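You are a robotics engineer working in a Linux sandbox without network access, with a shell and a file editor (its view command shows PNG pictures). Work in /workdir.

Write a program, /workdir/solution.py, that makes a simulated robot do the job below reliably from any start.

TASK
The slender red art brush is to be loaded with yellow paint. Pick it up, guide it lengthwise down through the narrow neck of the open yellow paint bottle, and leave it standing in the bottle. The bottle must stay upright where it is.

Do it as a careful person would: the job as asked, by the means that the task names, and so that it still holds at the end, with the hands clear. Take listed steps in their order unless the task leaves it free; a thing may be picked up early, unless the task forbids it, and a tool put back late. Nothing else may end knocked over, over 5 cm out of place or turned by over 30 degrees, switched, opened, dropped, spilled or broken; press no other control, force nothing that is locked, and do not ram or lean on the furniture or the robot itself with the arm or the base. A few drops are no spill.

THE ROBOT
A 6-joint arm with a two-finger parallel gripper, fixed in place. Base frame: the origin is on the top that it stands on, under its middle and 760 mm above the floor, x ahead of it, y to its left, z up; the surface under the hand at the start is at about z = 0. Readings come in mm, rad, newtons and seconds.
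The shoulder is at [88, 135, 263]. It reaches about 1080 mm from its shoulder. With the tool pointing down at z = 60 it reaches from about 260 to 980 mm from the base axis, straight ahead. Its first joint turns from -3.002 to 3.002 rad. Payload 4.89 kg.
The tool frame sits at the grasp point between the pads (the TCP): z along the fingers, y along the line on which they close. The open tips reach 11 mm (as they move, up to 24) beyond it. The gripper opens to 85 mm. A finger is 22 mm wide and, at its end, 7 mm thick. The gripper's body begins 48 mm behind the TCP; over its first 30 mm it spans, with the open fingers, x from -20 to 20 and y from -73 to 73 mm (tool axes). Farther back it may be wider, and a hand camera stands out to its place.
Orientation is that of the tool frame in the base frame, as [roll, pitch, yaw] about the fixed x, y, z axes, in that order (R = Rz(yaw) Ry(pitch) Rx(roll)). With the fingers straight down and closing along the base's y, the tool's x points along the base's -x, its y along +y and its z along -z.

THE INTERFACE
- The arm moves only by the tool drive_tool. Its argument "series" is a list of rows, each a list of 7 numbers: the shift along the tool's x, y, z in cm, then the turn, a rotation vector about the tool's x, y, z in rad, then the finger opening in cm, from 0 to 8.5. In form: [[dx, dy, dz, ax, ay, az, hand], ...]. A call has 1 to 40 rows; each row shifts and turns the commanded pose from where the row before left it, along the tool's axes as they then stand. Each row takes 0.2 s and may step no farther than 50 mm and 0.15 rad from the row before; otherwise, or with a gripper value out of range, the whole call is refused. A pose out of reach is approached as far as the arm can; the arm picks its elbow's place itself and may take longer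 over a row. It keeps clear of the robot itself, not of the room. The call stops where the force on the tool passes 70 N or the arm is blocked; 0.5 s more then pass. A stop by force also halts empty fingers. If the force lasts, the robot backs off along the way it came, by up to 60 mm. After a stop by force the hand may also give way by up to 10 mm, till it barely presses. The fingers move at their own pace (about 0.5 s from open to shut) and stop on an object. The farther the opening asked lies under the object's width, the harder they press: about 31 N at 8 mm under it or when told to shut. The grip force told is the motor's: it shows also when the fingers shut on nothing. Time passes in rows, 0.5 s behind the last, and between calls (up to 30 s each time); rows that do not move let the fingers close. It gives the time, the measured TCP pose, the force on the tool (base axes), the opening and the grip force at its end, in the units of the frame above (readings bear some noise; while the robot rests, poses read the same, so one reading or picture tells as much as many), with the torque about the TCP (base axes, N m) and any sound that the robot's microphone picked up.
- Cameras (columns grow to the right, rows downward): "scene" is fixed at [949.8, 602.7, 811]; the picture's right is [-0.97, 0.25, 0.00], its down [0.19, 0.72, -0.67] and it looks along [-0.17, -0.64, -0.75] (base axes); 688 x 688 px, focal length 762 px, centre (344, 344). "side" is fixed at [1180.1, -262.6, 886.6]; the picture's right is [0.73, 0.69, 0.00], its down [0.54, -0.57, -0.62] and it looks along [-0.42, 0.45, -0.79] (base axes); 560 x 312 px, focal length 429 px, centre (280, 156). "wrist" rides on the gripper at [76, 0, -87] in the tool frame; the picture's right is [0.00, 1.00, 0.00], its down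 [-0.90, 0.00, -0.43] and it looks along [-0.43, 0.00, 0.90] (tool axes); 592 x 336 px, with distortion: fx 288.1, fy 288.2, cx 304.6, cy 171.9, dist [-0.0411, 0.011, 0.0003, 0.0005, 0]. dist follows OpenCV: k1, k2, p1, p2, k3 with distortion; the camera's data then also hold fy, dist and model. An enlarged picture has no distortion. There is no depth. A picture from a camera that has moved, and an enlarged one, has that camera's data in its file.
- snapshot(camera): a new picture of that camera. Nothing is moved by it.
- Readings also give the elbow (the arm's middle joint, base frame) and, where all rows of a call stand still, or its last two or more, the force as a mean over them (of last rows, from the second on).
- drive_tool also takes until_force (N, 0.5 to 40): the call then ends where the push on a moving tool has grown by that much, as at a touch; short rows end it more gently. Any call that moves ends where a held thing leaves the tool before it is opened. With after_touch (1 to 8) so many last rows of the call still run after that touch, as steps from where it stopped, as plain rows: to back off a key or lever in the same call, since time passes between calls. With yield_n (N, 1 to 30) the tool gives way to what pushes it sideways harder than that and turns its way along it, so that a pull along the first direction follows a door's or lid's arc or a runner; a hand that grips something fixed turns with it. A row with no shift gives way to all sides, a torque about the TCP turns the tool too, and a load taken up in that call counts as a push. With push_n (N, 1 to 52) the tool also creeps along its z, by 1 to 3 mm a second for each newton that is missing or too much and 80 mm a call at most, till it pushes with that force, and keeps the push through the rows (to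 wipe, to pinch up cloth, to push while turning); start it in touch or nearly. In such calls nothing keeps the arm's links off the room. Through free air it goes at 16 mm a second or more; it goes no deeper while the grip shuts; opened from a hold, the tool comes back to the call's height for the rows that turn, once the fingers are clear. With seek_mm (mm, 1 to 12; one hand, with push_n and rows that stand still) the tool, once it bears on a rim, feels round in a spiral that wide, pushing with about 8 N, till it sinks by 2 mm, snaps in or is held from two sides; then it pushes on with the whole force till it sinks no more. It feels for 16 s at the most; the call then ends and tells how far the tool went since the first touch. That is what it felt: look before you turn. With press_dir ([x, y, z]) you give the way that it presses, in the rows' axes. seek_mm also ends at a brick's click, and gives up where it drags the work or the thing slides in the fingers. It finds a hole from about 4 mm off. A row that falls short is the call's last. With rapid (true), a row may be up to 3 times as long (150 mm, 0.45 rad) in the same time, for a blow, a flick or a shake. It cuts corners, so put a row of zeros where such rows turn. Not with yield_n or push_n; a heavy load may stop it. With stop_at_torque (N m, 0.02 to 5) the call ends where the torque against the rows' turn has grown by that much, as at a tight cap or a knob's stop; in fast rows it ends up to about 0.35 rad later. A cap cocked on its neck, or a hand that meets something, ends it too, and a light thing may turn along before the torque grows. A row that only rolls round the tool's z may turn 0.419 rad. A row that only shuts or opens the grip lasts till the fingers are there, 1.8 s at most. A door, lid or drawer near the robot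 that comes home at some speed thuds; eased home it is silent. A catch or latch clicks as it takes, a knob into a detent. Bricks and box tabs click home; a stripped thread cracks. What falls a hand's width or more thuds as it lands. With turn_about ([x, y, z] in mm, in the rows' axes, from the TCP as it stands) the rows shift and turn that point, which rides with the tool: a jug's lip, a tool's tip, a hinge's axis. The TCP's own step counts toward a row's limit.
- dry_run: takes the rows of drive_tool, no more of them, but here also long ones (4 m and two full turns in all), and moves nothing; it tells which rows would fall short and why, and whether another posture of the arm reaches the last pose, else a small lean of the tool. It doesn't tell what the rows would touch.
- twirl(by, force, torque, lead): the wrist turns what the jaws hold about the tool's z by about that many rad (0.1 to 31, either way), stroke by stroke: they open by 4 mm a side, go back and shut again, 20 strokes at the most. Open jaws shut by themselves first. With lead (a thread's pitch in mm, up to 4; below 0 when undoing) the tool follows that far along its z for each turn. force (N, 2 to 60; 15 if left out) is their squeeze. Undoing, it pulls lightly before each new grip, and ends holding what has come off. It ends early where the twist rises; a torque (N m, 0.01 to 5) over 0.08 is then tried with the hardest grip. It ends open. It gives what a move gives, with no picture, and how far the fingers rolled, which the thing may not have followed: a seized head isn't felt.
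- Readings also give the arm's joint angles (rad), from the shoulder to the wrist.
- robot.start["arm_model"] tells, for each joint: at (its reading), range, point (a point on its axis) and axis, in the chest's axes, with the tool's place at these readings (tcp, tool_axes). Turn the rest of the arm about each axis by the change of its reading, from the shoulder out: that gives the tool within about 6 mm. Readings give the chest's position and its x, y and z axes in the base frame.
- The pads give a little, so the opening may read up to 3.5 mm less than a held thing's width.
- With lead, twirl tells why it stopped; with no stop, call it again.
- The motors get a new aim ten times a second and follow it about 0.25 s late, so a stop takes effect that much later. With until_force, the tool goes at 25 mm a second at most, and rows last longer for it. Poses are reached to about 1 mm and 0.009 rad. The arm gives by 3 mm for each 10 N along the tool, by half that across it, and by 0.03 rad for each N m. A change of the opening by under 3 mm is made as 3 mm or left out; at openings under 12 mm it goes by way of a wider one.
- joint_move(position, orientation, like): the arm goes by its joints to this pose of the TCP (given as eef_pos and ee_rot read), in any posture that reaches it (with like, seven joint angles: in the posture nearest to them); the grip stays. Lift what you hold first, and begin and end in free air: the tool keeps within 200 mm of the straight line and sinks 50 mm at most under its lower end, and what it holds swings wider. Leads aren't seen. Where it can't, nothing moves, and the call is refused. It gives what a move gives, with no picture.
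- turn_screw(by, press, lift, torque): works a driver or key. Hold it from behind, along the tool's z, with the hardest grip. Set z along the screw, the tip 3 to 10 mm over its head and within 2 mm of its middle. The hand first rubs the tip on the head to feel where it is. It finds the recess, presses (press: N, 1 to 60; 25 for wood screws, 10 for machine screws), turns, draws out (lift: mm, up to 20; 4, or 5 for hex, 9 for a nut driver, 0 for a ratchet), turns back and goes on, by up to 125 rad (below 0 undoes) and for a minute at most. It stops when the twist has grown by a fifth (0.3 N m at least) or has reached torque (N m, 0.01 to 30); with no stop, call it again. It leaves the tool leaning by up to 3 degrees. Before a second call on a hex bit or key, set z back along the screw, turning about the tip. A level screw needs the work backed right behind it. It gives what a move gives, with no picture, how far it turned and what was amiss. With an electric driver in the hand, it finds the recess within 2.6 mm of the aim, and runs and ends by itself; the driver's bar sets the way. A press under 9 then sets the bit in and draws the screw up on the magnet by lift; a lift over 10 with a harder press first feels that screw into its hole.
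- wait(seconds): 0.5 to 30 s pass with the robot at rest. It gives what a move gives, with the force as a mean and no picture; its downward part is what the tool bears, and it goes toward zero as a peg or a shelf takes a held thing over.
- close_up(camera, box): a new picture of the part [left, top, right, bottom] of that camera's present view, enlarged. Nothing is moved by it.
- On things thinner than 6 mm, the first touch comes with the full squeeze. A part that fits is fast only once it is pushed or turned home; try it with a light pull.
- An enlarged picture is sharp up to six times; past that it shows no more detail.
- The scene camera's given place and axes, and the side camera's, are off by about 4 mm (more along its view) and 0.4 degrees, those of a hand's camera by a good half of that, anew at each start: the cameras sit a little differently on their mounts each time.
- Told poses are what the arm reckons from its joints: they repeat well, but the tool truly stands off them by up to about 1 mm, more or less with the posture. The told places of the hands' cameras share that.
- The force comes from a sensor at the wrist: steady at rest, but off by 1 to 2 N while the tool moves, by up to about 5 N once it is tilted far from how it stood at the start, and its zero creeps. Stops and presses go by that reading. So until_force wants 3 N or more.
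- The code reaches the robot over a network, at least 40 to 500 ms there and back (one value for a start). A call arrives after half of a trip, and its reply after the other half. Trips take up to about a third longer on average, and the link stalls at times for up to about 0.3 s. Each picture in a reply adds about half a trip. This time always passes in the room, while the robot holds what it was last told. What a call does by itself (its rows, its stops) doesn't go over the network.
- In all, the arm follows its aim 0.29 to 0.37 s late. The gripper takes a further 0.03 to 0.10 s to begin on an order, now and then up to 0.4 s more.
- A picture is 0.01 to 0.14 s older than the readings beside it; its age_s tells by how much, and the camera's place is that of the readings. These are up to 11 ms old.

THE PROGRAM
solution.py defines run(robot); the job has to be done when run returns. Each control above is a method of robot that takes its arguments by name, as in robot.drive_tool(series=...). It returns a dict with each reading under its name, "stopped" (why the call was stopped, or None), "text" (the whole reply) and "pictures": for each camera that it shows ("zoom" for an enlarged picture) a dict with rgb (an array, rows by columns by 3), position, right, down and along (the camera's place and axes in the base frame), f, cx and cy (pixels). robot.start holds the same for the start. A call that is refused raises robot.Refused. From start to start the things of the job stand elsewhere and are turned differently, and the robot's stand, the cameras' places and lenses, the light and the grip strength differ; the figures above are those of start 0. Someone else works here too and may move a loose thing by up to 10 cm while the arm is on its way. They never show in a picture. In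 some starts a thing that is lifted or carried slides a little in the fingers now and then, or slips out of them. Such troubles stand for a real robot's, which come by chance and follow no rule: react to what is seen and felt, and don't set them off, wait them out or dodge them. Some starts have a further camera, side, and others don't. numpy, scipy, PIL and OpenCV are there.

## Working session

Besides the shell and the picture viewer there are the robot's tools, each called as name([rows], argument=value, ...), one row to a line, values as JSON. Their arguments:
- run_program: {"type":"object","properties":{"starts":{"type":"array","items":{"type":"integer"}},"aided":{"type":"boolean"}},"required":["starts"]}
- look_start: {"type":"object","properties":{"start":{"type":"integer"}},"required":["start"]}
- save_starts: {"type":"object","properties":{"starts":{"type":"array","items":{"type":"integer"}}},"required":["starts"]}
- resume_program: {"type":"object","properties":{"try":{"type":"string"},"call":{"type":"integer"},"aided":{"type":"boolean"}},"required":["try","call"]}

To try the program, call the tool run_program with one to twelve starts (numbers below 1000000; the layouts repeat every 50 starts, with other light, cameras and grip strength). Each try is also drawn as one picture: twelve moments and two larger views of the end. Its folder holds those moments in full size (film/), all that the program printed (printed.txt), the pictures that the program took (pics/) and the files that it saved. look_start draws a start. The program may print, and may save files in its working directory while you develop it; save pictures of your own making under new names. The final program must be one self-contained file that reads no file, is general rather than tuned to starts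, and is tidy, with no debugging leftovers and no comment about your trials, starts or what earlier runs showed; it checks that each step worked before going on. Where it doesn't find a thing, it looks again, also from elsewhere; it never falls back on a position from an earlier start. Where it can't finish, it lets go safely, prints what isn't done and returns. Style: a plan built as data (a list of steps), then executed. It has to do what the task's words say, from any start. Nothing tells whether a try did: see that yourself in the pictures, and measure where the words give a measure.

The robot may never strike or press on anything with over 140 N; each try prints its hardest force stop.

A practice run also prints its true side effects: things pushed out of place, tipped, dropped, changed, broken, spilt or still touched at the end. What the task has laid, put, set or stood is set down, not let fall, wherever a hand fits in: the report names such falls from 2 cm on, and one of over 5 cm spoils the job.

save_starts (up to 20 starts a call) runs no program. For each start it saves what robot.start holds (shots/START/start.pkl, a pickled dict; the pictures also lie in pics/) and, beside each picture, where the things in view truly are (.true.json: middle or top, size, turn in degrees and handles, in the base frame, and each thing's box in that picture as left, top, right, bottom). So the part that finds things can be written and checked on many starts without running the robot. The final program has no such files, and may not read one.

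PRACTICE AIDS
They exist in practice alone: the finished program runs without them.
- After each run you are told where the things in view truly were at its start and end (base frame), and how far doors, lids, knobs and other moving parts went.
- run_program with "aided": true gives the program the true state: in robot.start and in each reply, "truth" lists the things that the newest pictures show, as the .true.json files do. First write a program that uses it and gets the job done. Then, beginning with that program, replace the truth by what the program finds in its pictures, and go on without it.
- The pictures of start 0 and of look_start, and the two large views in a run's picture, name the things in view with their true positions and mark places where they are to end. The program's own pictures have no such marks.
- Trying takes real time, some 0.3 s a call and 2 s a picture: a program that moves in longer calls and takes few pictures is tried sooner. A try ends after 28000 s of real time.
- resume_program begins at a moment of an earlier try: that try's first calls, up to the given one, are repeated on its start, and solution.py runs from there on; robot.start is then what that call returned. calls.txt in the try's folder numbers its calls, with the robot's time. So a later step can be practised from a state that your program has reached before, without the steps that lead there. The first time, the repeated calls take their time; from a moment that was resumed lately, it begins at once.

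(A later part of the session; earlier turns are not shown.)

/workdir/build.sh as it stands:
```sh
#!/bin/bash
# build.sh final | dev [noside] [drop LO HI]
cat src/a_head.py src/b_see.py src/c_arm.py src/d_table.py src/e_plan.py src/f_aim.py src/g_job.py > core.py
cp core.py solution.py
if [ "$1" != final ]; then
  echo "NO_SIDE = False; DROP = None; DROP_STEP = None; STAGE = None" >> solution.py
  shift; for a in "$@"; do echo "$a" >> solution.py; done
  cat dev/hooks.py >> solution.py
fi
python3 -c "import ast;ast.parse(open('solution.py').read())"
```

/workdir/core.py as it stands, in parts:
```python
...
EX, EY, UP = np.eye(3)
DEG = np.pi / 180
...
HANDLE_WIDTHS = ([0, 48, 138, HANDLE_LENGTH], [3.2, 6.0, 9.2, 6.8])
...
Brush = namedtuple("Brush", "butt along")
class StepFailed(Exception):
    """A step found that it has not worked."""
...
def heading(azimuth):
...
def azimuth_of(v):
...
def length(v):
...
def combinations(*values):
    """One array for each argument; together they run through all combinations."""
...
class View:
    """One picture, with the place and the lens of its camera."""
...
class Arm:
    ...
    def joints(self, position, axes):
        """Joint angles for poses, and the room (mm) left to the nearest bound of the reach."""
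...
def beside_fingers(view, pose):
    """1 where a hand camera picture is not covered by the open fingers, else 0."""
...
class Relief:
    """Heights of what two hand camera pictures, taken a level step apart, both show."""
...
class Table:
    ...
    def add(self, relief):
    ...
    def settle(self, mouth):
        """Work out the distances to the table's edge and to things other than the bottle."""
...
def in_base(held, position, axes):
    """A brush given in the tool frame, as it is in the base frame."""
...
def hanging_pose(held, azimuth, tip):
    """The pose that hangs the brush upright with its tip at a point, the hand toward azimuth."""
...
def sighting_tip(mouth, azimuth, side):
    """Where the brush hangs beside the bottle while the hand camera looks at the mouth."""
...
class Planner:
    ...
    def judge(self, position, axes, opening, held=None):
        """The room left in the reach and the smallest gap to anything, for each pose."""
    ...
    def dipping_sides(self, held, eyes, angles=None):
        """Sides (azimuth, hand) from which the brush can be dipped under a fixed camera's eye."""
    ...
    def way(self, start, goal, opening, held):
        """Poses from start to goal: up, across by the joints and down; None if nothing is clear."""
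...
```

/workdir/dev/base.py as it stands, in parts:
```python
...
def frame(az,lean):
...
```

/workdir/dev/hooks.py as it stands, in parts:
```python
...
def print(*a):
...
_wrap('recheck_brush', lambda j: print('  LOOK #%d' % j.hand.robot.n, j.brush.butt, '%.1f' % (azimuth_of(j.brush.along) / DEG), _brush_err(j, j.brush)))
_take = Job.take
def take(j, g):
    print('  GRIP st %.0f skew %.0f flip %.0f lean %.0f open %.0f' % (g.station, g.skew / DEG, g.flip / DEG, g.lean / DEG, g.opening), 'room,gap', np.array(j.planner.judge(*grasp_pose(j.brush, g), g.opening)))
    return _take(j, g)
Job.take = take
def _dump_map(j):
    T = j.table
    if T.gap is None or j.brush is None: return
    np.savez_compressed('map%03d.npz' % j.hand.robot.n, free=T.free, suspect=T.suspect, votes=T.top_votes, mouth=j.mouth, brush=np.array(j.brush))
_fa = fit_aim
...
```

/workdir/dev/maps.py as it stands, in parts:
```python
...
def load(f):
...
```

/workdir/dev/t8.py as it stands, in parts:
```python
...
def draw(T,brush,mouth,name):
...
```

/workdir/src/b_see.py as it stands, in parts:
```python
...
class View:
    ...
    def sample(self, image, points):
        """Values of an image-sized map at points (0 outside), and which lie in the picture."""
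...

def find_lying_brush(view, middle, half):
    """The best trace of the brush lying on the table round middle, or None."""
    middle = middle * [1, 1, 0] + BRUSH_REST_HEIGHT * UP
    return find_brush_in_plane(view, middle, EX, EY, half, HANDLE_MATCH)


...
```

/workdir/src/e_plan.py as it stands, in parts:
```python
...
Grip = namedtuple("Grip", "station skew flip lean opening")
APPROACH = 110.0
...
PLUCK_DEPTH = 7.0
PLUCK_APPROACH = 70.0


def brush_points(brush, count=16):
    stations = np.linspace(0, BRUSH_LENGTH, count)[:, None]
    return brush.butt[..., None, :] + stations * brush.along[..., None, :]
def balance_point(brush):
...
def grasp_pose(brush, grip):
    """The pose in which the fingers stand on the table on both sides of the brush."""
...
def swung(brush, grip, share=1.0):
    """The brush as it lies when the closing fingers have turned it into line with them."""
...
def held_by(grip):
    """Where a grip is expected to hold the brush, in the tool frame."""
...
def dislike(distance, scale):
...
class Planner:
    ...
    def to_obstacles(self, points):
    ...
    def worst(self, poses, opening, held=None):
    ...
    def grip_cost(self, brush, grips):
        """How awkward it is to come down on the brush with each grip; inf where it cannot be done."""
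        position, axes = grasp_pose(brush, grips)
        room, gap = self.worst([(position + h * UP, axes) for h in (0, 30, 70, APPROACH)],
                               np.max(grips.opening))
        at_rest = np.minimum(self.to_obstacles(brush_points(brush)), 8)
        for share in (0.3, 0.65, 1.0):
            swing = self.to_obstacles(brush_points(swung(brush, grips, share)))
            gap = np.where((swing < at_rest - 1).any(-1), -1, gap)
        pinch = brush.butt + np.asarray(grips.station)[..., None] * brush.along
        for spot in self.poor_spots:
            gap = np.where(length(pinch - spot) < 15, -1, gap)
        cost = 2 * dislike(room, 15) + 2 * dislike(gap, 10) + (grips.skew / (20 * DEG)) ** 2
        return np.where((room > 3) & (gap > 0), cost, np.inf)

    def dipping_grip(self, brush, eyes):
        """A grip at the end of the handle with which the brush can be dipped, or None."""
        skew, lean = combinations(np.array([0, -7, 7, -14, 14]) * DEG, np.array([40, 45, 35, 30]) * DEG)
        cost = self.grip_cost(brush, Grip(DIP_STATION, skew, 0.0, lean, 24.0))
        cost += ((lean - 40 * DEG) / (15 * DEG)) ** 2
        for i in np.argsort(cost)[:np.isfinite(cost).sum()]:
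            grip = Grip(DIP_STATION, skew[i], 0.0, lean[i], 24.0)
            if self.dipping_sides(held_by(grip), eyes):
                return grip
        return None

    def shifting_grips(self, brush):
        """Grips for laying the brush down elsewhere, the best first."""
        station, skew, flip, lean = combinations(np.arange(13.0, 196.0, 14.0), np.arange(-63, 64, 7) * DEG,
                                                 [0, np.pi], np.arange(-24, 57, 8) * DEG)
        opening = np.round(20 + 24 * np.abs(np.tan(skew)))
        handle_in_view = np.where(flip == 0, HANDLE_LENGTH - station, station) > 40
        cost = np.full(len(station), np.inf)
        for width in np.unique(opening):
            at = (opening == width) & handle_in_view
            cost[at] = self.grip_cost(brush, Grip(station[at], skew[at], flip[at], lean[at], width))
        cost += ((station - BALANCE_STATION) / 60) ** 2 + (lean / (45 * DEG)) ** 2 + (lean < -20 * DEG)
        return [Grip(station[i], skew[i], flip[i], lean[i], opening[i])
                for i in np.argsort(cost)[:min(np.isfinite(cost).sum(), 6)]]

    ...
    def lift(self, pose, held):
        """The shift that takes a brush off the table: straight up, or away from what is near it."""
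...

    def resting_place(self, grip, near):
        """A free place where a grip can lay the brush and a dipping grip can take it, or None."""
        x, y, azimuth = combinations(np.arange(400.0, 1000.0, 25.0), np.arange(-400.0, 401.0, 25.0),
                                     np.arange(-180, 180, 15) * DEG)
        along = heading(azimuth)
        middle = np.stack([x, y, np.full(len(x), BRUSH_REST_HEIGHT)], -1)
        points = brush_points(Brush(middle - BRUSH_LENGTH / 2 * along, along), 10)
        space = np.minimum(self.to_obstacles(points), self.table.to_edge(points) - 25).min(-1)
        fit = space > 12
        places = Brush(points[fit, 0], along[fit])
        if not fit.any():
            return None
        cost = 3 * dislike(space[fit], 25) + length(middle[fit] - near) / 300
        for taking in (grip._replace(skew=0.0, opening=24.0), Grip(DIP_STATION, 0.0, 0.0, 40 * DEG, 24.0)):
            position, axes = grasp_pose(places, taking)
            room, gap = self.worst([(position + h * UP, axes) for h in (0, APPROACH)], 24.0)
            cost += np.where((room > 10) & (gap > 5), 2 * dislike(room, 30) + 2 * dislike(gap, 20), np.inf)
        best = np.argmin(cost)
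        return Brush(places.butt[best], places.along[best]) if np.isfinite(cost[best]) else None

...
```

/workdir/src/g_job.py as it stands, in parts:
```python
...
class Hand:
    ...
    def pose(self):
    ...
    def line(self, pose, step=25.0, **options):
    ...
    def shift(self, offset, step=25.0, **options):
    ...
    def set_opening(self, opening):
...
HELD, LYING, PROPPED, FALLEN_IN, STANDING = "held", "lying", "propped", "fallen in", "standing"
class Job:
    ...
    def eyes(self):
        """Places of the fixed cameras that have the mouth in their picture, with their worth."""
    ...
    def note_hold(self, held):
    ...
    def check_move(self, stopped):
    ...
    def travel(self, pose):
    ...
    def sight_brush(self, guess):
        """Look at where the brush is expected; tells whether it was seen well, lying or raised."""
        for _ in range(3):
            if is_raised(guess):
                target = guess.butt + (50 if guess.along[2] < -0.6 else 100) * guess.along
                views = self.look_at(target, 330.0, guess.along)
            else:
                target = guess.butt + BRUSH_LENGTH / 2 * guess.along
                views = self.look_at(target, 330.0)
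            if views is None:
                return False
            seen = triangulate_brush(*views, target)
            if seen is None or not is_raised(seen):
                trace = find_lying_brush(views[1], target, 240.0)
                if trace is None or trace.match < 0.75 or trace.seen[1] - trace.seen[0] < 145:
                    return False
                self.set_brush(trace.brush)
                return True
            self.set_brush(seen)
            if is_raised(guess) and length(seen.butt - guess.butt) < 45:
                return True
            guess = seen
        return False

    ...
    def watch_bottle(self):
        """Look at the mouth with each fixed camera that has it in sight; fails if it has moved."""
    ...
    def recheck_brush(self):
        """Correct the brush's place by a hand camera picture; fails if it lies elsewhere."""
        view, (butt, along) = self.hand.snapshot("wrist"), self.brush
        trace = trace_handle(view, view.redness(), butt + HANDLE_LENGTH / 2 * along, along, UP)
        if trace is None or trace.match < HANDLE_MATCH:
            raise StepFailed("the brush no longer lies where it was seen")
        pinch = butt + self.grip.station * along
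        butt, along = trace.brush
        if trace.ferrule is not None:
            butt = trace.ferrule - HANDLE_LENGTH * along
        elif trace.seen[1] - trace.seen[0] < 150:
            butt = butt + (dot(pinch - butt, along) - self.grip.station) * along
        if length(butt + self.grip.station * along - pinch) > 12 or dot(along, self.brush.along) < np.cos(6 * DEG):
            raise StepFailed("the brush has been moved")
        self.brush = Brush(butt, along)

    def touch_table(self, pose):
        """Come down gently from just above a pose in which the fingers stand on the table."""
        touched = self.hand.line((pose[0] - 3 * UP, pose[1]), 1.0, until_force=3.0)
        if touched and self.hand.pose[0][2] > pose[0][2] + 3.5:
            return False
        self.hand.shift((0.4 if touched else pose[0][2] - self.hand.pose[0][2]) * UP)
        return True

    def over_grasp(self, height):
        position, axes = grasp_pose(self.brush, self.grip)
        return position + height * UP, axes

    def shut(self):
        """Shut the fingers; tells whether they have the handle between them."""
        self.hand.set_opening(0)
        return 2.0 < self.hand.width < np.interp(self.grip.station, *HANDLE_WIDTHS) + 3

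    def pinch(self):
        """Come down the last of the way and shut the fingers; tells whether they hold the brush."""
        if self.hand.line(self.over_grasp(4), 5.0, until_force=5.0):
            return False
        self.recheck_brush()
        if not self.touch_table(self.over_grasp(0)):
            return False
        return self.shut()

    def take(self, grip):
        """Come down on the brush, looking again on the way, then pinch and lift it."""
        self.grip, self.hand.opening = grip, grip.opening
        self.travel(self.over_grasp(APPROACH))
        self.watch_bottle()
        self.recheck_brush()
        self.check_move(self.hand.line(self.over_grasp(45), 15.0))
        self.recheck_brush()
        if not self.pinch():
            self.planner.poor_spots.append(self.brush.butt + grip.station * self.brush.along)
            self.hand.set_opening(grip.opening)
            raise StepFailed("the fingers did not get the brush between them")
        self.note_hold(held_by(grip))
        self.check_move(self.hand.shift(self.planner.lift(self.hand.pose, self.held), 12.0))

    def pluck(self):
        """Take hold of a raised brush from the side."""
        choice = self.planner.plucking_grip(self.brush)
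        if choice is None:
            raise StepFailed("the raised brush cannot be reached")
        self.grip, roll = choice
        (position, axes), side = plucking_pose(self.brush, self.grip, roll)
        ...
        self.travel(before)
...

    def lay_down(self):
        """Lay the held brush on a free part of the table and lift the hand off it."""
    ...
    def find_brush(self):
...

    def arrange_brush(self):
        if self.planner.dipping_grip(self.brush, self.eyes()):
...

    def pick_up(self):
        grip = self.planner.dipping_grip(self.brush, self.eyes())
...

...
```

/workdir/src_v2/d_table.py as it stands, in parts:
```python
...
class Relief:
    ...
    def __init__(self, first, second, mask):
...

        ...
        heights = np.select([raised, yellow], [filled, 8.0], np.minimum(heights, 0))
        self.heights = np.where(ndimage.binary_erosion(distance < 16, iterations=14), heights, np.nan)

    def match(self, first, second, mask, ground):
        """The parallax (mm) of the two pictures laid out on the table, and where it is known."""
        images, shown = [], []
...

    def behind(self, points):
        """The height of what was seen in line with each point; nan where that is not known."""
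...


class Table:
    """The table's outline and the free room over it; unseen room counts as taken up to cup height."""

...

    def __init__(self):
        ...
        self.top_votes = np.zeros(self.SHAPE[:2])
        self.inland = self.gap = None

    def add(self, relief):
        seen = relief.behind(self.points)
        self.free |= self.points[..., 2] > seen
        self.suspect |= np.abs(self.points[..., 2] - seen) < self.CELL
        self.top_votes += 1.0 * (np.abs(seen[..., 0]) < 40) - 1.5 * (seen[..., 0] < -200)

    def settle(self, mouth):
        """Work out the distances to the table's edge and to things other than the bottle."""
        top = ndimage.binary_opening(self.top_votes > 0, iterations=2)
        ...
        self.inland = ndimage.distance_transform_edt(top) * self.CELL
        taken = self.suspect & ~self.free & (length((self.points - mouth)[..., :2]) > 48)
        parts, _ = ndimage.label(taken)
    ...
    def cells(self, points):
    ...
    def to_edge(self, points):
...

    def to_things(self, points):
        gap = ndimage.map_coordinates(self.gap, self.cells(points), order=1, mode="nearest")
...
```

View /workdir/pics/a.png

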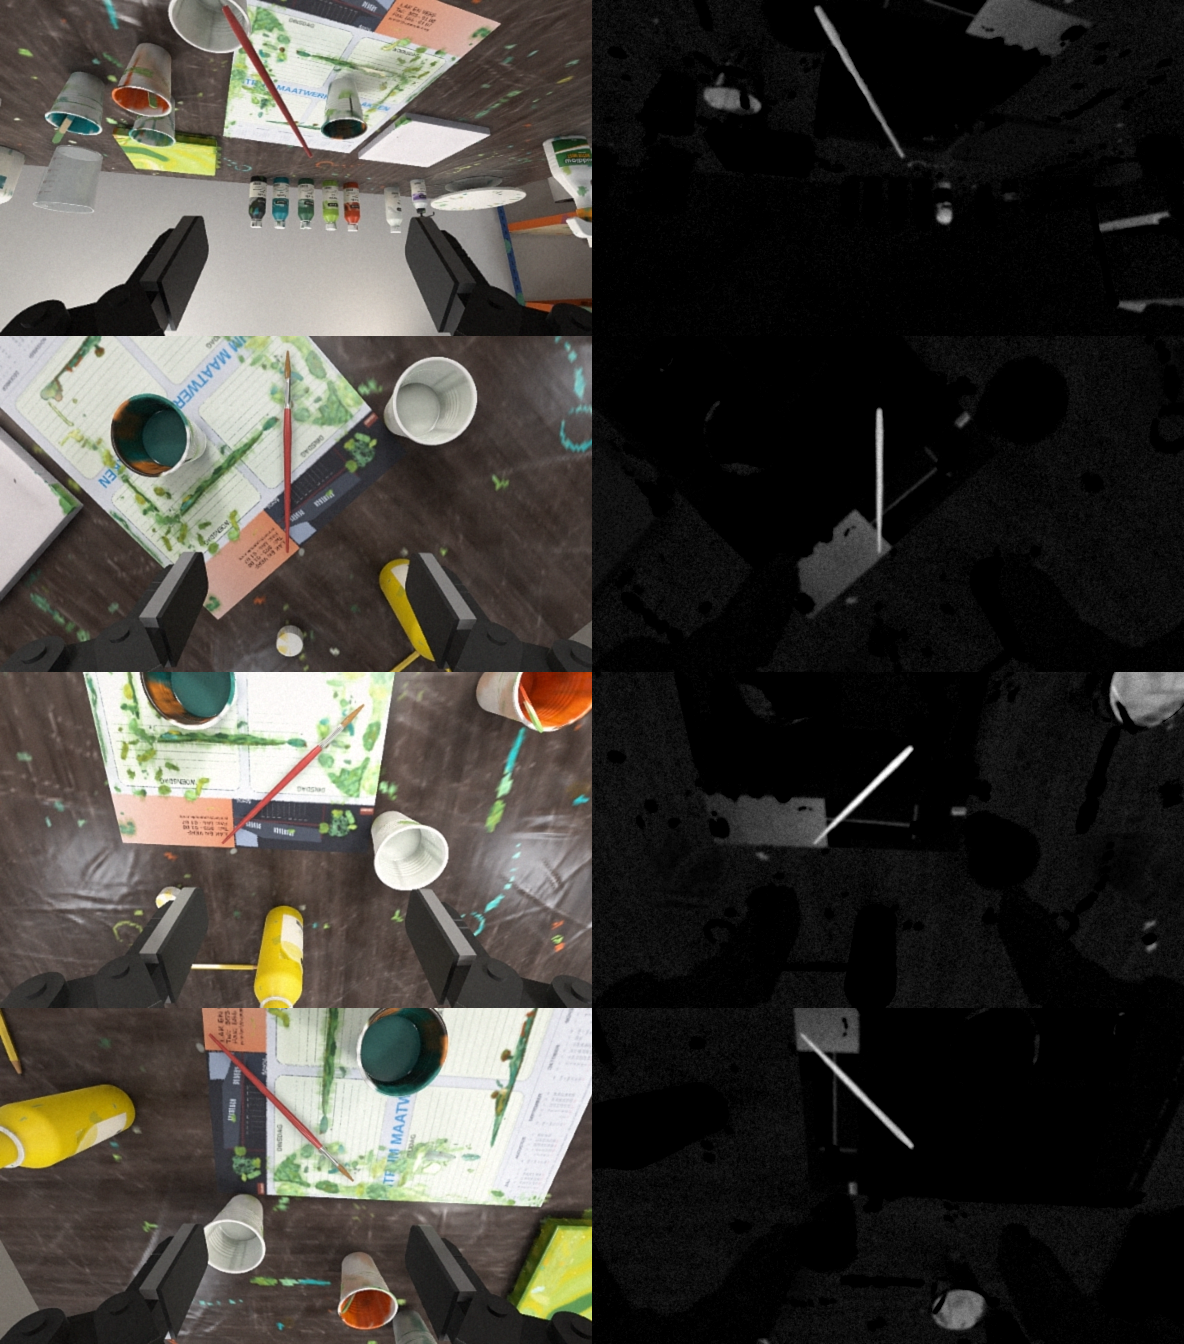

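```bash
cd /workdir && python3 - <<'E'
def sub(path, old, new):
    s=open(path).read(); assert s.count(old)==1,(path,old,s.count(old)); open(path,'w').write(s.replace(old,new))
def between(path, a, b, new):
    s=open(path).read(); i=s.index(a); j=s.index(b,i) if b else len(s); open(path,'w').write(s[:i]+new+s[j:])
B='src/b_see.py'; D='src/d_table.py'; P='src/e_plan.py'; G='src/g_job.py'
sub(B,'''    butt, along = trace.brush
    return Brush(butt + trace.seen[0] * along if along[2] < 0 else butt, along)
''','''    butt, along = trace.brush
    lower_part_hidden = along[2] < 0 and np.ptp(trace.seen) < 130
    return Brush(butt + trace.seen[0] * along if lower_part_hidden else butt, along)
''')
sub(B,'''def find_lying_brush(''','''def is_whole(trace):
    """Whether a trace shows so much of the handle that the brush's place is certain."""
    if trace.ferrule is not None and trace.match > 0.88:
        return np.ptp(trace.seen) > 90
    return trace.match > 0.75 and np.ptp(trace.seen) > 145


def find_lying_brush(''')
sub(G,'''trace is None or trace.match < 0.75 or trace.seen[1] - trace.seen[0] < 145:''','''trace is None or not is_whole(trace):''')
sub(G,'''elif trace.seen[1] - trace.seen[0] < 150:''','''elif np.ptp(trace.seen) < 150:''')

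sub(D,'''iterations=14), heights, np.nan)
''','''iterations=14), heights, np.nan)
        light = first.sample(first.rgb.mean(-1), ground)[0]
        self.pale = 1.0 * (light > 2 * np.percentile(light[known], 15))
''')
between(D,'    def behind(self','class Table','''    def behind(self, layer, points):
        """The value of a layer at what was seen in line with each point; nan where that is not known."""
        sight = points - self.eye
        ground = self.eye + sight * (self.eye[2] / np.maximum(-sight[..., 2:], 1))
        pixel = ((ground - self.middle) @ self.frame.T + self.HALF) / self.PIXEL
        return ndimage.map_coordinates(layer, np.moveaxis(pixel[..., ::-1], -1, 0), order=0, cval=np.nan)


''')
sub(D,'''        self.inland = self.gap = None
''','''        self.paper_votes = np.zeros(self.SHAPE[:2])
        self.inland = self.off_paper = self.gap = None
''')
sub(D,'''relief.behind(self.points)''','''relief.behind(relief.heights, self.points)''')
sub(D,'''(seen[..., 0] < -200)
''','''(seen[..., 0] < -200)
        pale = relief.behind(relief.pale, self.points[:, :, 0])
        self.paper_votes += np.where(np.abs(seen[..., 0] + 15) < 25, 2 * pale - 1, 0)
''')
sub(D,'''to the table's edge and to things other than the bottle."""''','''to the table's edge, to loose paper and to things but the bottle."""''')
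sub(D,'''        taken = self.suspect & ~self.free &''','''        paper = ndimage.binary_opening(ndimage.binary_closing(self.paper_votes > 0), iterations=4)
        paper[0, 0] = True
        self.off_paper = ndimage.distance_transform_edt(~paper) * self.CELL
        taken = self.suspect & ~self.free &''')
sub(D,'''    def to_things(self''','''    def to_paper(self, points):
        return ndimage.map_coordinates(self.off_paper, self.cells(points)[:2], order=1)

    def to_things(self''')

sub(P,'''        for spot in self.poor_spots:
            gap = np.where(length(pinch - spot) < 15, -1, gap)
        cost = 2 * dislike(room, 15) + 2 * dislike(gap, 10) + (grips.skew / (20 * DEG)) ** 2
''','''        cost = 2 * dislike(room, 15) + 2 * dislike(gap, 10) + (grips.skew / (20 * DEG)) ** 2
        for spot in self.poor_spots:
            cost += POOR_SPOT_COST * (length(pinch - spot) < 15)
''')
sub(P,'''np.argsort(cost)[:np.isfinite(cost).sum()]:
            grip = Grip(DIP''','''np.argsort(cost)[:np.sum(cost < POOR_SPOT_COST)]:
            grip = Grip(DIP''')
sub(P,'''PLUCK_APPROACH = 70.0
''','''PLUCK_APPROACH = 70.0
POOR_SPOT_COST = 10.0
LIFTING_SKEWS = np.arange(-28, 29, 7) * DEG
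DRAGGING_SKEWS = np.array([-63, -56, -49, -42, -35, 35, 42, 49, 56, 63]) * DEG
''')
sub(P,'''    def shifting_grips(self, brush):
        """Grips for laying the brush down elsewhere, the best first."""
        station, skew, flip, lean = combinations(np.arange(13.0, 196.0, 14.0), np.arange(-63, 64, 7) * DEG,
                                                 [0, np.pi], np.arange(-24, 57, 8) * DEG)
''','''    def shifting_grips(self, brush, skews):
        """Grips for moving the brush to another place on the table, the best first."""
        station, skew, flip, lean = combinations(np.arange(13.0, 196.0, 14.0), skews, [0, np.pi],
                                                 np.arange(-24, 57, 8) * DEG)
''')
sub(P,'''    def resting_place(self''','''    def pull(self, brush, grip):
        """A clear shift along the table that drags a wedged brush toward the robot, or None."""
        position, axes = grasp_pose(brush, grip)
        turn, far = combinations(np.arange(-60, 61, 20) * DEG, [35.0, 70.0])
        pulls = far[:, None] * heading(azimuth_of(-position) + turn)
        axes = np.broadcast_to(axes, (len(pulls), 3, 3))
        room, gap = self.worst([(position + share * pulls, axes) for share in (0.3, 0.65, 1.0)], grip.opening)
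        for share, swing in product((0.3, 0.65, 1.0), (0.0, 0.4, 0.8)):
            points = brush_points(swung(brush, grip, swing)) + share * pulls[:, None]
            gap = np.minimum(gap, self.to_obstacles(points).min(-1) - 5)
        cost = 3 * dislike(gap, 12) + length(position + pulls) / 50
        cost += 4 * dislike(self.table.to_edge(balance_point(brush) + pulls), 25)
        cost[(room < 3) | (gap < 0)] = np.inf
        return pulls[np.argmin(cost)] if np.isfinite(cost).any() else None

    def resting_place(self''')
sub(P,'''        cost = 3 * dislike(space[fit], 25) + length(middle[fit] - near) / 300
''','''        cost = 3 * dislike(space[fit], 25) + length(middle[fit] - near) / 300
        cost += 4 * dislike(self.table.to_paper(points[fit]).min(-1) - PAPER_MARGIN, 20).clip(0, 2)
''')
sub(P,'''POOR_SPOT_COST = 10.0
''','''POOR_SPOT_COST = 10.0
PAPER_MARGIN = 55.0
''')

between(G,'    def touch_table(self','    def pluck(self','''    def touch_table(self, pose):
        """Come down gently from just above a pose in which the fingers stand on the table."""
        touched = self.hand.line((pose[0] - 3 * UP, pose[1]), 1.0, until_force=3.0)
        if touched and self.hand.pose[0][2] > pose[0][2] + 3.5:
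            return False
        clearance = 1.6 if self.table.to_paper(pose[:1]) < PAPER_MARGIN else 0.4
        self.hand.shift((clearance if touched else pose[0][2] - self.hand.pose[0][2]) * UP)
        return True

    def over_grasp(self, height):
        position, axes = grasp_pose(self.brush, self.grip)
        return position + height * UP, axes

    def straddle(self, grip):
        """Come down on the brush, looking again on the way; tells whether the fingers reach the table."""
        self.grip, self.hand.opening = grip, grip.opening
        self.travel(self.over_grasp(APPROACH))
        self.watch_bottle()
        self.recheck_brush()
        self.check_move(self.hand.line(self.over_grasp(45), 15.0))
        self.recheck_brush()
        if self.hand.line(self.over_grasp(4), 5.0, until_force=5.0):
            return False
        self.recheck_brush()
        return self.touch_table(self.over_grasp(0))

    def shut(self):
        """Shut the fingers; tells whether they have the handle between them."""
        self.hand.set_opening(0)
        return 2.0 < self.hand.width < np.interp(self.grip.station, *HANDLE_WIDTHS) + 3

    def missed(self):
        self.planner.poor_spots.append(self.brush.butt + self.grip.station * self.brush.along)
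        self.hand.set_opening(self.grip.opening)
        return StepFailed("the fingers did not get the brush between them")

    def take(self, grip):
        """Pinch the lying brush and lift it."""
        if not (self.straddle(grip) and self.shut()):
            raise self.missed()
        self.note_hold(held_by(grip))
        self.check_move(self.hand.shift(self.planner.lift(self.hand.pose, self.held), 12.0))

    def drag(self, grip, pull):
        """Wedge a brush that lies too far out to be lifted between the fingertips, and pull it nearer."""
        if not self.straddle(grip):
            raise self.missed()
        self.hand.shift(1.5 * UP)
        self.hand.set_opening(24)
        free = self.hand.reading["ft_force"][2]
        while self.hand.opening > 10 and self.hand.reading["ft_force"][2] < free + 1.2:
            self.hand.set_opening(self.hand.opening - 3)
        self.hand.shift(pull, 4.0, until_force=10.0)
        self.hand.set_opening(30)
        self.hand.shift(70 * UP, 15.0)

''')
between(G,'    def arrange_brush','    def pick_up','''    def move_brush(self):
        for grip in self.planner.shifting_grips(self.brush, LIFTING_SKEWS):
            if self.planner.resting_place(grip, balance_point(self.brush)):
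                self.take(grip)
                return self.lay_down()
        for grip in self.planner.shifting_grips(self.brush, DRAGGING_SKEWS):
            pull = self.planner.pull(self.brush, grip)
            if pull is not None:
                return self.drag(grip, pull)
        raise StepFailed("the brush cannot be reached where it lies")

    def arrange_brush(self):
        for _ in range(3):
            if self.state == LYING and not self.planner.dipping_grip(self.brush, self.eyes()):
                self.move_brush()
                self.find_brush()

''')
sub('dev/hooks.py','''_take = Job.take
def take(j, g):''','''_take = Job.straddle
def take(j, g):''')
sub('dev/hooks.py','Job.take = take','Job.straddle = take')
sub('dev/hooks.py','votes=T.top_votes,','votes=T.top_votes, paper=T.paper_votes,')
E
./build.sh dev; cat dev/maps.py
```

```text
import sys; sys.path.insert(0,'.'); sys.path.insert(0,'dev')
from core import *
from t8 import draw
import glob,re,pickle
class R: pass
def load(f):
    s=int(re.search(r'start(\d+)',f).group(1)); r=R(); r.start=pickle.load(open(f'shots/{s%50 if s%50<35 else 0}/start.pkl','rb')); j=Job(r)
    d=np.load(f); T=j.table; T.free,T.suspect,T.top_votes=d['free'],d['suspect'],d['votes']; j.set_mouth(d['mouth']); T.settle(j.mouth); j.planner.table=T; j.brush=Brush(*d['brush']); return j
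if __name__=='__main__':
    k=int(sys.argv[1]); ims=[]
    for run in sys.argv[2:]:
        fs=sorted(glob.glob(run+'/map*.npz'))
        if fs: j=load(fs[k]); ims.append(draw(j.table,j.brush,j.mouth,run[5:]))
    while len(ims)%4: ims.append(ims[0]*0)
    cv2.imwrite('pics/a.png',np.vstack([np.hstack(ims[i:i+4]) for i in range(0,len(ims),4)]))
```

run_program(starts=[4,54,104,57,107,58,108,68,118,72,122,154], aided=true)

```text
start 4: the program ran to its end; ended at 118 s after 89 calls; force stops 0; side effects: none; picture: runs/014_start4/film.png
truly, at the start (base frame, mm): art brush middle [1029.0, -44.0, 5.0], turned 101.0 degrees; yellow paint bottle middle [783.0, -83.0, 77.0], turned 73.0 degrees; pencil middle [666.0, 0.0, 4.0], turned 0.0 degrees; yellow paint bottle cap middle [580.0, 130.0, 9.0], turned 0.0 degrees
truly, at the end (base frame, mm): art brush middle [787.0, -80.0, 116.0], turned -120.0 degrees; yellow paint bottle middle [783.0, -83.0, 77.0], turned 73.0 degrees; pencil middle [666.0, 0.0, 4.0], turned 0.0 degrees; yellow paint bottle cap middle [580.0, 130.0, 9.0], turned 0.0 degrees; white paint cup middle [865.0, 233.0, 40.0], turned 0.0 degrees
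The brush stands in the yellow paint bottle.

start 54: the program ran to its end; ended at 84 s after 56 calls; force stops 0; side effects: none; picture: runs/014_start54/film.png
truly, at the start (base frame, mm): art brush middle [1029.0, -44.0, 5.0], turned 101.0 degrees; yellow paint bottle middle [783.0, -83.0, 77.0], turned 73.0 degrees
truly, at the end (base frame, mm): art brush middle [903.0, 117.0, 5.0], turned 88.0 degrees; yellow paint bottle middle [783.0, -83.0, 77.0], turned 73.0 degrees; white paint cup middle [865.0, 233.0, 40.0], turned 0.0 degrees; pencil middle [666.0, 0.0, 4.0], turned 0.0 degrees; nearly empty white cup middle [1175.0, 235.0, 40.0], turned 0.0 degrees; yellow paint bottle cap middle [580.0, 130.0, 9.0], turned 0.0 degrees; white-tipped stir stick middle [1184.0, 244.0, 54.0], turned 45.0 degrees; orange paint cup middle [955.0, 387.0, 40.0], turned 0.0 degrees; layered paint cup middle [672.0, 386.0, 40.0], turned 0.0 degrees; paint-stained planner sheet middle [694.0, 417.0, 0.0], its own corners [[531.0, 212.0, 0.0], [840.0, 199.0, 0.0], [857.0, 623.0, 0.0], [549.0, 636.0, 0.0]], 100% lying open
bring it to the bottle: there is no clear way for the arm
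bring it to the bottle: there is no clear way for the arm
bring it to the bottle: there is no clear way for the arm
bring it to the bottle: there is no clear way for the arm
bring it to the bottle: there is no clear way for the arm
bring it to the bottle: there is no clear way for the arm
bring it to the bottle: there is no clear way for the arm
bring it to the bottle: there is no clear way for the arm
bring it to the bottle: there is no clear way for the arm
bring it to the bottle: there is no clear way for the arm
bring it to the bottle: there is no clear way for the arm
bring it to the bottle: there is no clear way for the arm
bring it to the bottle: there is no clear way for the arm
bring it to the bottle: there is no clear way for the arm
bring it to the bottle: there is no clear way for the arm
bring it to the bottle: there is no clear way for the arm
bring it to the bottle: there is no clear way for the arm
bring it to the bottle: there is no clear way for the arm
bring it to the bottle: there is no clear way for the arm
bring it to the bottle: there is no clear way for the arm
bring it to the bottle: there is no clear way for the arm
Not done: the brush has not been seen standing in the bottle; stopped at: bring it to the bottle

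start 104: the program ran to its end; ended at 162 s after 107 calls; force stops 0; side effects: none; picture: runs/014_start104/film.png
truly, at the start (base frame, mm): art brush middle [1029.0, -44.0, 5.0], turned 101.0 degrees; yellow paint bottle middle [783.0, -83.0, 77.0], turned 73.0 degrees; yellow paint bottle cap middle [580.0, 130.0, 9.0], turned 0.0 degrees; layered paint cup middle [672.0, 386.0, 40.0], turned 0.0 degrees
truly, at the end (base frame, mm): art brush middle [781.0, -88.0, 116.0], turned 62.0 degrees; yellow paint bottle middle [783.0, -83.0, 77.0], turned 73.0 degrees; pencil middle [666.0, 0.0, 4.0], turned 0.0 degrees; yellow paint bottle cap middle [580.0, 130.0, 9.0], turned 0.0 degrees; white paint cup middle [865.0, 233.0, 40.0], turned 0.0 degrees
pick up the brush: the brush has slipped out of the fingers
The brush stands in the yellow paint bottle.

start 57: the program ran to its end; ended at 80 s after 57 calls; force stops 0; side effects: none; picture: runs/014_start57/film.png
truly, at the start (base frame, mm): art brush middle [1014.0, 81.0, 5.0], turned -76.0 degrees; yellow paint bottle middle [796.0, -15.0, 77.0], turned 77.0 degrees
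truly, at the end (base frame, mm): art brush middle [796.0, -10.0, 116.0], turned -81.0 degrees; yellow paint bottle middle [796.0, -15.0, 77.0], turned 77.0 degrees; pencil middle [654.0, 0.0, 4.0], turned 0.0 degrees; white paint cup middle [865.0, 233.0, 40.0], turned 0.0 degrees; yellow paint bottle cap middle [580.0, 130.0, 9.0], turned 0.0 degrees; layered paint cup middle [672.0, 386.0, 40.0], turned 0.0 degrees
The brush stands in the yellow paint bottle.

start 107: the program ran to its end; ended at 102 s after 57 calls; force stops 0; side effects: none; picture: runs/014_start107/film.png
truly, at the start (base frame, mm): art brush middle [1014.0, 81.0, 5.0], turned -76.0 degrees; yellow paint bottle middle [796.0, -15.0, 77.0], turned 77.0 degrees; torch gas wheel middle [200.0, 266.0, 162.0], turned to 0.0 degrees (shut 0.0, open 120.0); torch igniter button middle [200.0, 239.0, 135.0], slid to -0.0 (shut 0.0, open 6.0); gas torch middle [200.0, 292.0, 78.0], turned 0.0 degrees; layered paint cup middle [672.0, 386.0, 40.0], turned 0.0 degrees; blank canvas middle [423.0, 528.0, 9.0], turned -1.0 degrees; yellow paint bottle cap middle [580.0, 130.0, 9.0], turned 0.0 degrees; water spray bottle middle [100.0, 420.0, 112.0], turned 20.0 degrees
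truly, at the end (base frame, mm): art brush middle [799.0, -18.0, 116.0], turned 137.0 degrees; yellow paint bottle middle [796.0, -15.0, 77.0], turned 77.0 degrees; pencil middle [654.0, 0.0, 4.0], turned 0.0 degrees; white paint cup middle [865.0, 233.0, 40.0], turned 0.0 degrees; yellow paint bottle cap middle [580.0, 130.0, 9.0], turned 0.0 degrees; layered paint cup middle [672.0, 386.0, 40.0], turned 0.0 degrees; orange-tipped stir stick middle [948.0, 377.0, 54.0], turned -125.0 degrees
truly, parts that move: torch gas wheel turns from 0 (shut) to 120 (open) degrees: 0 at the start, 0 to 0 on the way, 0 at the end; torch igniter button slides from 0 (shut) to 6 (open) mm: -0 at the start, -0 to -0 on the way, -0 at the end
The brush stands in the yellow paint bottle.

start 58: the program ran to its end; ended at 162 s after 105 calls; force stops 0; side effects: none; picture: runs/014_start58/film.png
truly, at the start (base frame, mm): art brush middle [999.0, 6.0, 5.0], turned -93.0 degrees; yellow paint bottle middle [849.0, -107.0, 77.0], turned 15.0 degrees
truly, at the end (base frame, mm): art brush middle [850.0, -112.0, 116.0], turned 98.0 degrees; yellow paint bottle middle [849.0, -107.0, 77.0], turned 15.0 degrees; pencil middle [604.0, 0.0, 4.0], turned 0.0 degrees; yellow paint bottle cap middle [580.0, 130.0, 9.0], turned 0.0 degrees
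pick up the brush: the brush no longer lies where it was seen
The brush stands in the yellow paint bottle.

start 108: the program ran to its end; ended at 161 s after 108 calls; force stops 0; side effects: none; picture: runs/014_start108/film.png
truly, at the start (base frame, mm): art brush middle [999.0, 6.0, 5.0], turned -93.0 degrees; yellow paint bottle middle [849.0, -107.0, 77.0], turned 15.0 degrees; torch gas wheel middle [200.0, 266.0, 162.0], turned to 0.0 degrees (shut 0.0, open 120.0)
truly, at the end (base frame, mm): art brush middle [844.0, -109.0, 116.0], turned 6.0 degrees; yellow paint bottle middle [849.0, -107.0, 77.0], turned 15.0 degrees; pencil middle [604.0, 0.0, 4.0], turned 0.0 degrees; white paint cup middle [865.0, 233.0, 40.0], turned 0.0 degrees; yellow paint bottle cap middle [580.0, 130.0, 9.0], turned 0.0 degrees
truly, parts that move: torch gas wheel turns from 0 (shut) to 120 (open) degrees: 0 at the start, 0 to 0 on the way, 0 at the end
lay the brush ready: the brush no longer lies where it was seen
The brush stands in the yellow paint bottle.

start 68: the program ran to its end; ended at 110 s after 83 calls; force stops 0; side effects: none; picture: runs/014_start68/film.png
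truly, at the start (base frame, mm): art brush middle [1057.0, 35.0, 5.0], turned 78.0 degrees; yellow paint bottle middle [720.0, 77.0, 77.0], turned 73.0 degrees
truly, at the end (base frame, mm): art brush middle [724.0, 77.0, 116.0], turned -169.0 degrees; yellow paint bottle middle [720.0, 77.0, 77.0], turned 73.0 degrees; yellow paint bottle cap middle [580.0, 130.0, 9.0], turned 0.0 degrees; pencil middle [578.0, 0.0, 4.0], turned 0.0 degrees; white paint cup middle [865.0, 233.0, 40.0], turned 0.0 degrees; layered paint cup middle [672.0, 386.0, 40.0], turned 0.0 degrees
truly, parts that move: dial turns from 0 (shut) to 355 (open) degrees: 0 at the start, 0 to 0 on the way, 0 at the end
The brush stands in the yellow paint bottle.

start 118: the program ran to its end; ended at 133 s after 82 calls; force stops 0; side effects: none; picture: runs/014_start118/film.png
truly, at the start (base frame, mm): art brush middle [1057.0, 35.0, 5.0], turned 78.0 degrees; yellow paint bottle middle [720.0, 77.0, 77.0], turned 73.0 degrees; torch gas wheel middle [200.0, 266.0, 162.0], turned to 0.0 degrees (shut 0.0, open 120.0); yellow paint bottle cap middle [580.0, 130.0, 9.0], turned 0.0 degrees
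truly, at the end (base frame, mm): art brush middle [722.0, 83.0, 116.0], turned -102.0 degrees; yellow paint bottle middle [720.0, 77.0, 77.0], turned 73.0 degrees; white paint cup middle [865.0, 233.0, 40.0], turned 0.0 degrees; yellow paint bottle cap middle [580.0, 130.0, 9.0], turned 0.0 degrees; layered paint cup middle [672.0, 386.0, 40.0], turned 0.0 degrees; pencil middle [578.0, 0.0, 4.0], turned 0.0 degrees; orange-tipped stir stick middle [948.0, 377.0, 54.0], turned -125.0 degrees; paint-stained planner sheet middle [694.0, 417.0, 0.0], its own corners [[531.0, 212.0, 0.0], [840.0, 199.0, 0.0], [857.0, 623.0, 0.0], [549.0, 636.0, 0.0]], 100% lying open; orange paint cup middle [955.0, 387.0, 40.0], turned 0.0 degrees
truly, parts that move: torch gas wheel turns from 0 (shut) to 120 (open) degrees: 0 at the start, 0 to 0 on the way, 0 at the end
The brush stands in the yellow paint bottle.

start 72: the program ran to its end; ended at 163 s after 110 calls; force stops 0; side effects: none; picture: runs/014_start72/film.png
truly, at the start (base frame, mm): art brush middle [1063.0, 57.0, 5.0], turned -101.0 degrees; yellow paint bottle middle [877.0, -68.0, 77.0], turned -65.0 degrees; torch gas wheel middle [200.0, 266.0, 162.0], turned to 0.0 degrees (shut 0.0, open 120.0); torch igniter button middle [200.0, 239.0, 135.0], slid to -0.0 (shut 0.0, open 6.0)
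truly, at the end (base frame, mm): art brush middle [880.0, -71.0, 116.0], turned 154.0 degrees; yellow paint bottle middle [877.0, -68.0, 77.0], turned -65.0 degrees; white paint cup middle [865.0, 233.0, 40.0], turned 0.0 degrees; pencil middle [594.0, 0.0, 4.0], turned 0.0 degrees; yellow paint bottle cap middle [580.0, 130.0, 9.0], turned 0.0 degrees; orange-tipped stir stick middle [948.0, 377.0, 54.0], turned -125.0 degrees
truly, parts that move: torch gas wheel turns from 0 (shut) to 120 (open) degrees: 0 at the start, 0 to 0 on the way, 0 at the end; torch igniter button slides from 0 (shut) to 6 (open) mm: -0 at the start, -0 to -0 on the way, -0 at the end; dial turns from 0 (shut) to 355 (open) degrees: 0 at the start, 0 to 0 on the way, 0 at the end
bring it to the bottle: the brush has slipped out of the fingers
The brush stands in the yellow paint bottle.

start 122: the program ran to its end; ended at 170 s after 103 calls; force stops 0; side effects: none; picture: runs/014_start122/film.png
truly, at the start (base frame, mm): art brush middle [1063.0, 57.0, 5.0], turned -101.0 degrees; yellow paint bottle middle [877.0, -68.0, 77.0], turned -65.0 degrees
truly, at the end (base frame, mm): art brush middle [872.0, -65.0, 116.0], turned -43.0 degrees; yellow paint bottle middle [877.0, -68.0, 77.0], turned -65.0 degrees; pencil middle [594.0, 0.0, 4.0], turned 0.0 degrees; yellow paint bottle cap middle [580.0, 130.0, 9.0], turned 0.0 degrees; white paint cup middle [865.0, 233.0, 40.0], turned 0.0 degrees
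truly, parts that move: dial turns from 0 (shut) to 355 (open) degrees: 0 at the start, 0 to 0 on the way, 0 at the end
pick up the brush: the brush no longer lies where it was seen
The brush stands in the yellow paint bottle.

start 154: the program ran to its end; ended at 174 s after 107 calls; force stops 0; side effects: none; picture: runs/014_start154/film.png
truly, at the start (base frame, mm): art brush middle [1029.0, -44.0, 5.0], turned 101.0 degrees; yellow paint bottle middle [783.0, -83.0, 77.0], turned 73.0 degrees
truly, at the end (base frame, mm): art brush middle [787.0, -84.0, 116.0], turned 169.0 degrees; yellow paint bottle middle [783.0, -83.0, 77.0], turned 73.0 degrees; pencil middle [666.0, 0.0, 4.0], turned 0.0 degrees; yellow paint bottle cap middle [580.0, 130.0, 9.0], turned 0.0 degrees; white paint cup middle [865.0, 233.0, 40.0], turned 0.0 degrees
lay the brush ready: the brush no longer lies where it was seen
The brush stands in the yellow paint bottle.
```

```bash
cd /workdir && cut -c1-200 runs/014_start54/log.txt | awk '!/no clear way/ && !/STEP bring/' | tail -32; ls runs/014_start54/map*; python3 dev/maps.py -1 runs/014_start54 runs/014_start4 runs/014_start104 runs/014_start154
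```

```text
  LOOK #25 [1047.1 -158.3    4.7] 101.6 centre err [ 10.5 -58.1  -0.3] true yaw 102.0 z [0.0, 10.0]
  #26 drive t=35 9 [1016.8, -15.4, 29.3] w 26.0 F [-1.9, 0.3, -0.6]  
  LOOK #27 [1045.7 -158.6    4.7] 101.8 centre err [ 17.7 -90.5  -0.3] true yaw 102.0 z [0.0, 10.0]
  #28 drive t=38 8 [1014.1, -15.9, 25.4] w 26.0 F [-2.5, -0.2, -0.5] stopped in row 8: the force on the tool changed by as much a 
  #29 drive t=39 1 [1014.1, -15.9, 25.4] w 26.0 F [-2.2, -0.3, -0.8]  
  #30 drive t=40 2 [1014.1, -15.8, 25.7] w 5.3 F [-1.8, 0.3, -0.5]  
  #31 drive t=41 4 [1014.3, -16.0, 70.6] w 5.3 F [-2.2, 0.5, -1.3]  
  #32 drive t=43 5 [900.3, 59.1, 71.0] w 5.3 F [-1.3, -0.3, -0.4]  
  #33 drive t=45 4 [900.6, 58.2, 29.9] w 5.3 F [-1.3, 0.0, -0.4]  
  #34 drive t=47 8 [899.8, 58.2, 25.6] w 5.3 F [-1.0, -0.4, -0.3] stopped in row 8: the force on the tool changed by as much a 
  #35 drive t=48 1 [899.8, 58.2, 25.6] w 5.3 F [-1.2, -0.4, -0.3]  
  #36 drive t=49 2 [899.8, 58.2, 25.5] w 24.0 F [-1.1, -0.4, -0.1]  
  #37 drive t=51 5 [900.0, 58.5, 96.2] w 24.0 F [-1.9, 0.0, -1.0]  
  #38 drive t=54 10 [915.2, 12.5, 237.5] w 85.1 F [-0.7, -0.2, -0.8]  
  #40 drive t=55 2 [886.8, 40.9, 237.7] w 85.1 F [-0.6, -0.3, -1.3]  
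  TRI #41 near [900.   25.    4.7] (array([895.5,   1.9,   4.5]), array([ 3.4, 99.9,  2.7])) centre err [-2.7 -2.7  2.5] true yaw 88.0 z [0.0, 10.0] tilt 0
STEP pick up the brush
  GRIP st 48 skew 0 flip 0 lean 40 open 24 room,gap [86.2 22.7]
  #42 drive t=62 21 [897.5, 43.9, 135.7] w 24.0 F [-1.1, -1.7, 0.3]  
  LOOK #45 [898.9   4.    4.7] 87.8 centre err [ 1.2 -0.6 -0.3] true yaw 88.0 z [0.0, 10.0]
  #46 drive t=65 5 [899.7, 45.1, 70.8] w 24.0 F [-0.1, -1.0, 0.8]  
  LOOK #47 [898.7   4.    4.7] 87.9 centre err [ 0.8 -0.6 -0.3] true yaw 88.0 z [0.0, 10.0]
  #48 drive t=67 9 [900.6, 45.2, 29.4] w 24.0 F [-0.3, -1.5, 0.4]  
  LOOK #49 [898.9   5.    4.7] 88.0 centre err [ 0.9  0.4 -0.3] true yaw 88.0 z [0.0, 10.0]
  #50 drive t=69 7 [900.9, 45.2, 25.4] w 24.0 F [-0.5, -1.1, 0.9] stopped in row 6: the force on the tool changed by as much a 
  #51 drive t=70 1 [900.9, 45.2, 25.4] w 24.0 F [-0.2, -1.3, 0.9]  
  #52 drive t=72 2 [900.9, 45.1, 25.6] w 5.3 F [-1.0, -1.6, 0.5]  
  #53 drive t=73 4 [900.6, 45.1, 70.9] w 5.3 F [0.0, -1.7, -0.3]  
  #54 drive t=81 8 [900.9, 45.1, 33.9] w 5.3 F [-1.0, -1.8, 0.2]  
  #55 drive t=82 2 [900.9, 45.1, 33.9] w 44.0 F [-0.8, -1.9, 0.7]  
  #56 drive t=84 5 [900.7, 44.8, 133.6] w 44.0 F [-0.1, -1.2, 0.0]  
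Not done: the brush has not been seen standing in the bottle; stopped at: bring it to the bottle
runs/014_start54/map020.npz
```

View /workdir/pics/a.png

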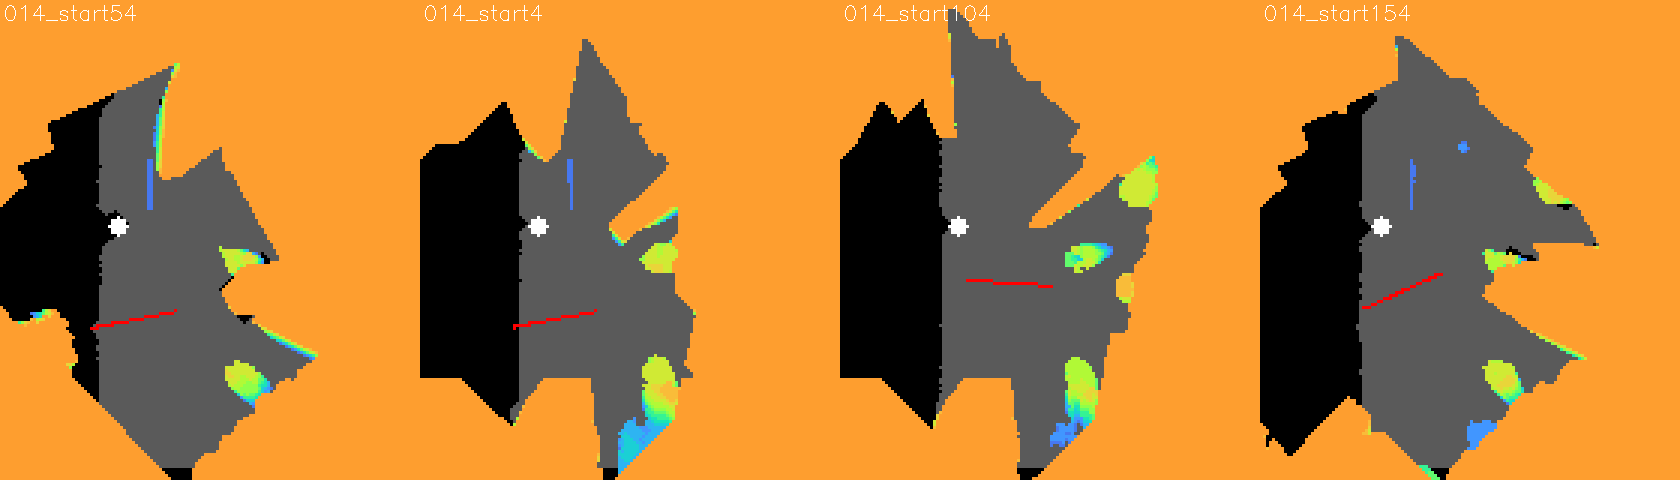

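```bash
cd /workdir && cat > dev/t11.py <<'E'
import sys; sys.path.insert(0,'.'); sys.path.insert(0,'dev')
from maps import *
np.set_printoptions(precision=1,suppress=True,linewidth=200)
j=load('runs/014_start54/map020.npz'); P=j.planner
vs=[pickle.load(open('runs/014_start54/v%03d_snap_wrist.pkl'%n,'rb')) for n in (39,41)]
a,b=[View('wrist',v[1]) for v in vs]
j.table.add(Relief(a,b,beside_fingers(b,vs[1][3]))); j.table.settle(j.mouth)
g=Grip(48.,0.,0.,40*DEG,24.); br=Brush(np.array([898.9,5,4.7]),heading(88*DEG)); held=held_by(g)
p,ax=grasp_pose(br,g); start=(p+45*UP,ax)
for h in (0,20,45,70,100,130,160,200,260): print(h,np.array(P.judge(p+h*UP,ax,5.3,held)), np.array(P.judge(p+h*UP,ax,5.3)), P.to_obstacles(brush_points(in_base(held,p+h*UP,ax))).round())
sides=P.dipping_sides(held,j.eyes(),j.arm.joints(*start)[0]); print(np.array(sides[:5])/DEG)
for s in sides[:3]:
    goal=hanging_pose(held,s[0],sighting_tip(j.mouth,*s)); print(np.array(P.judge(*goal,5.3,held)), P.way(start,goal,5.3,held) is None)
cv2.imwrite('pics/a.png',draw(j.table,br,j.mouth,'x'))
E
python3 dev/t11.py
```

```text
0 [82.7 -5. ] [82.7 22.8] [116. 126. 136. 148. 139. 125. 111.  97.  85.  71.  58.  46.  34.  20.   6.   0.]
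20 [83.3 -3.6] [83.3 42.8] [116. 126. 136. 148. 134. 120. 106.  92.  78.  65.  53.  41.  27.  13.   1.   2.]
45 [83.2 -3.8] [83.2 47.5] [116. 126. 136. 144. 130. 116. 102.  89.  76.  62.  49.  36.  22.  10.   1.   3.]
70 [82.3 -5. ] [82.3 47.5] [116. 126. 136. 144. 130. 116. 102.  88.  74.  59.  46.  33.  20.   6.   2.   0.]
100 [80.1 -4.1] [80.1 47.5] [116. 126. 136. 146. 132. 117. 104.  90.  77.  63.  51.  41.  31.  20.   8.   1.]
130 [76.7 25.7] [76.7 47.5] [116. 126. 136. 148. 136. 122. 109.  96.  84.  73.  63.  54.  46.  38.  32.  31.]
160 [72.1 47.5] [72.1 47.5] [121. 131. 141. 152. 146. 134. 121. 110. 100.  90.  83.  76.  70.  65.  62.  61.]
200 [64.2 47.5] [64.2 47.5] [135. 145. 155. 165. 153. 141. 130. 119. 109. 101.  94.  88.  83.  79.  76.  75.]
260 [48.5 47.5] [48.5 47.5] [167. 174. 183. 187. 176. 165. 156. 147. 140. 133. 128. 124. 120. 117. 115. 115.]
[[110.  -57.3]
 [105.  -57.3]
 [115.  -57.3]
 [110.   57.3]
 [115.   57.3]]
[73.8 47.5] False
[70.7 47.5] False
[78.3 47.5] False
```

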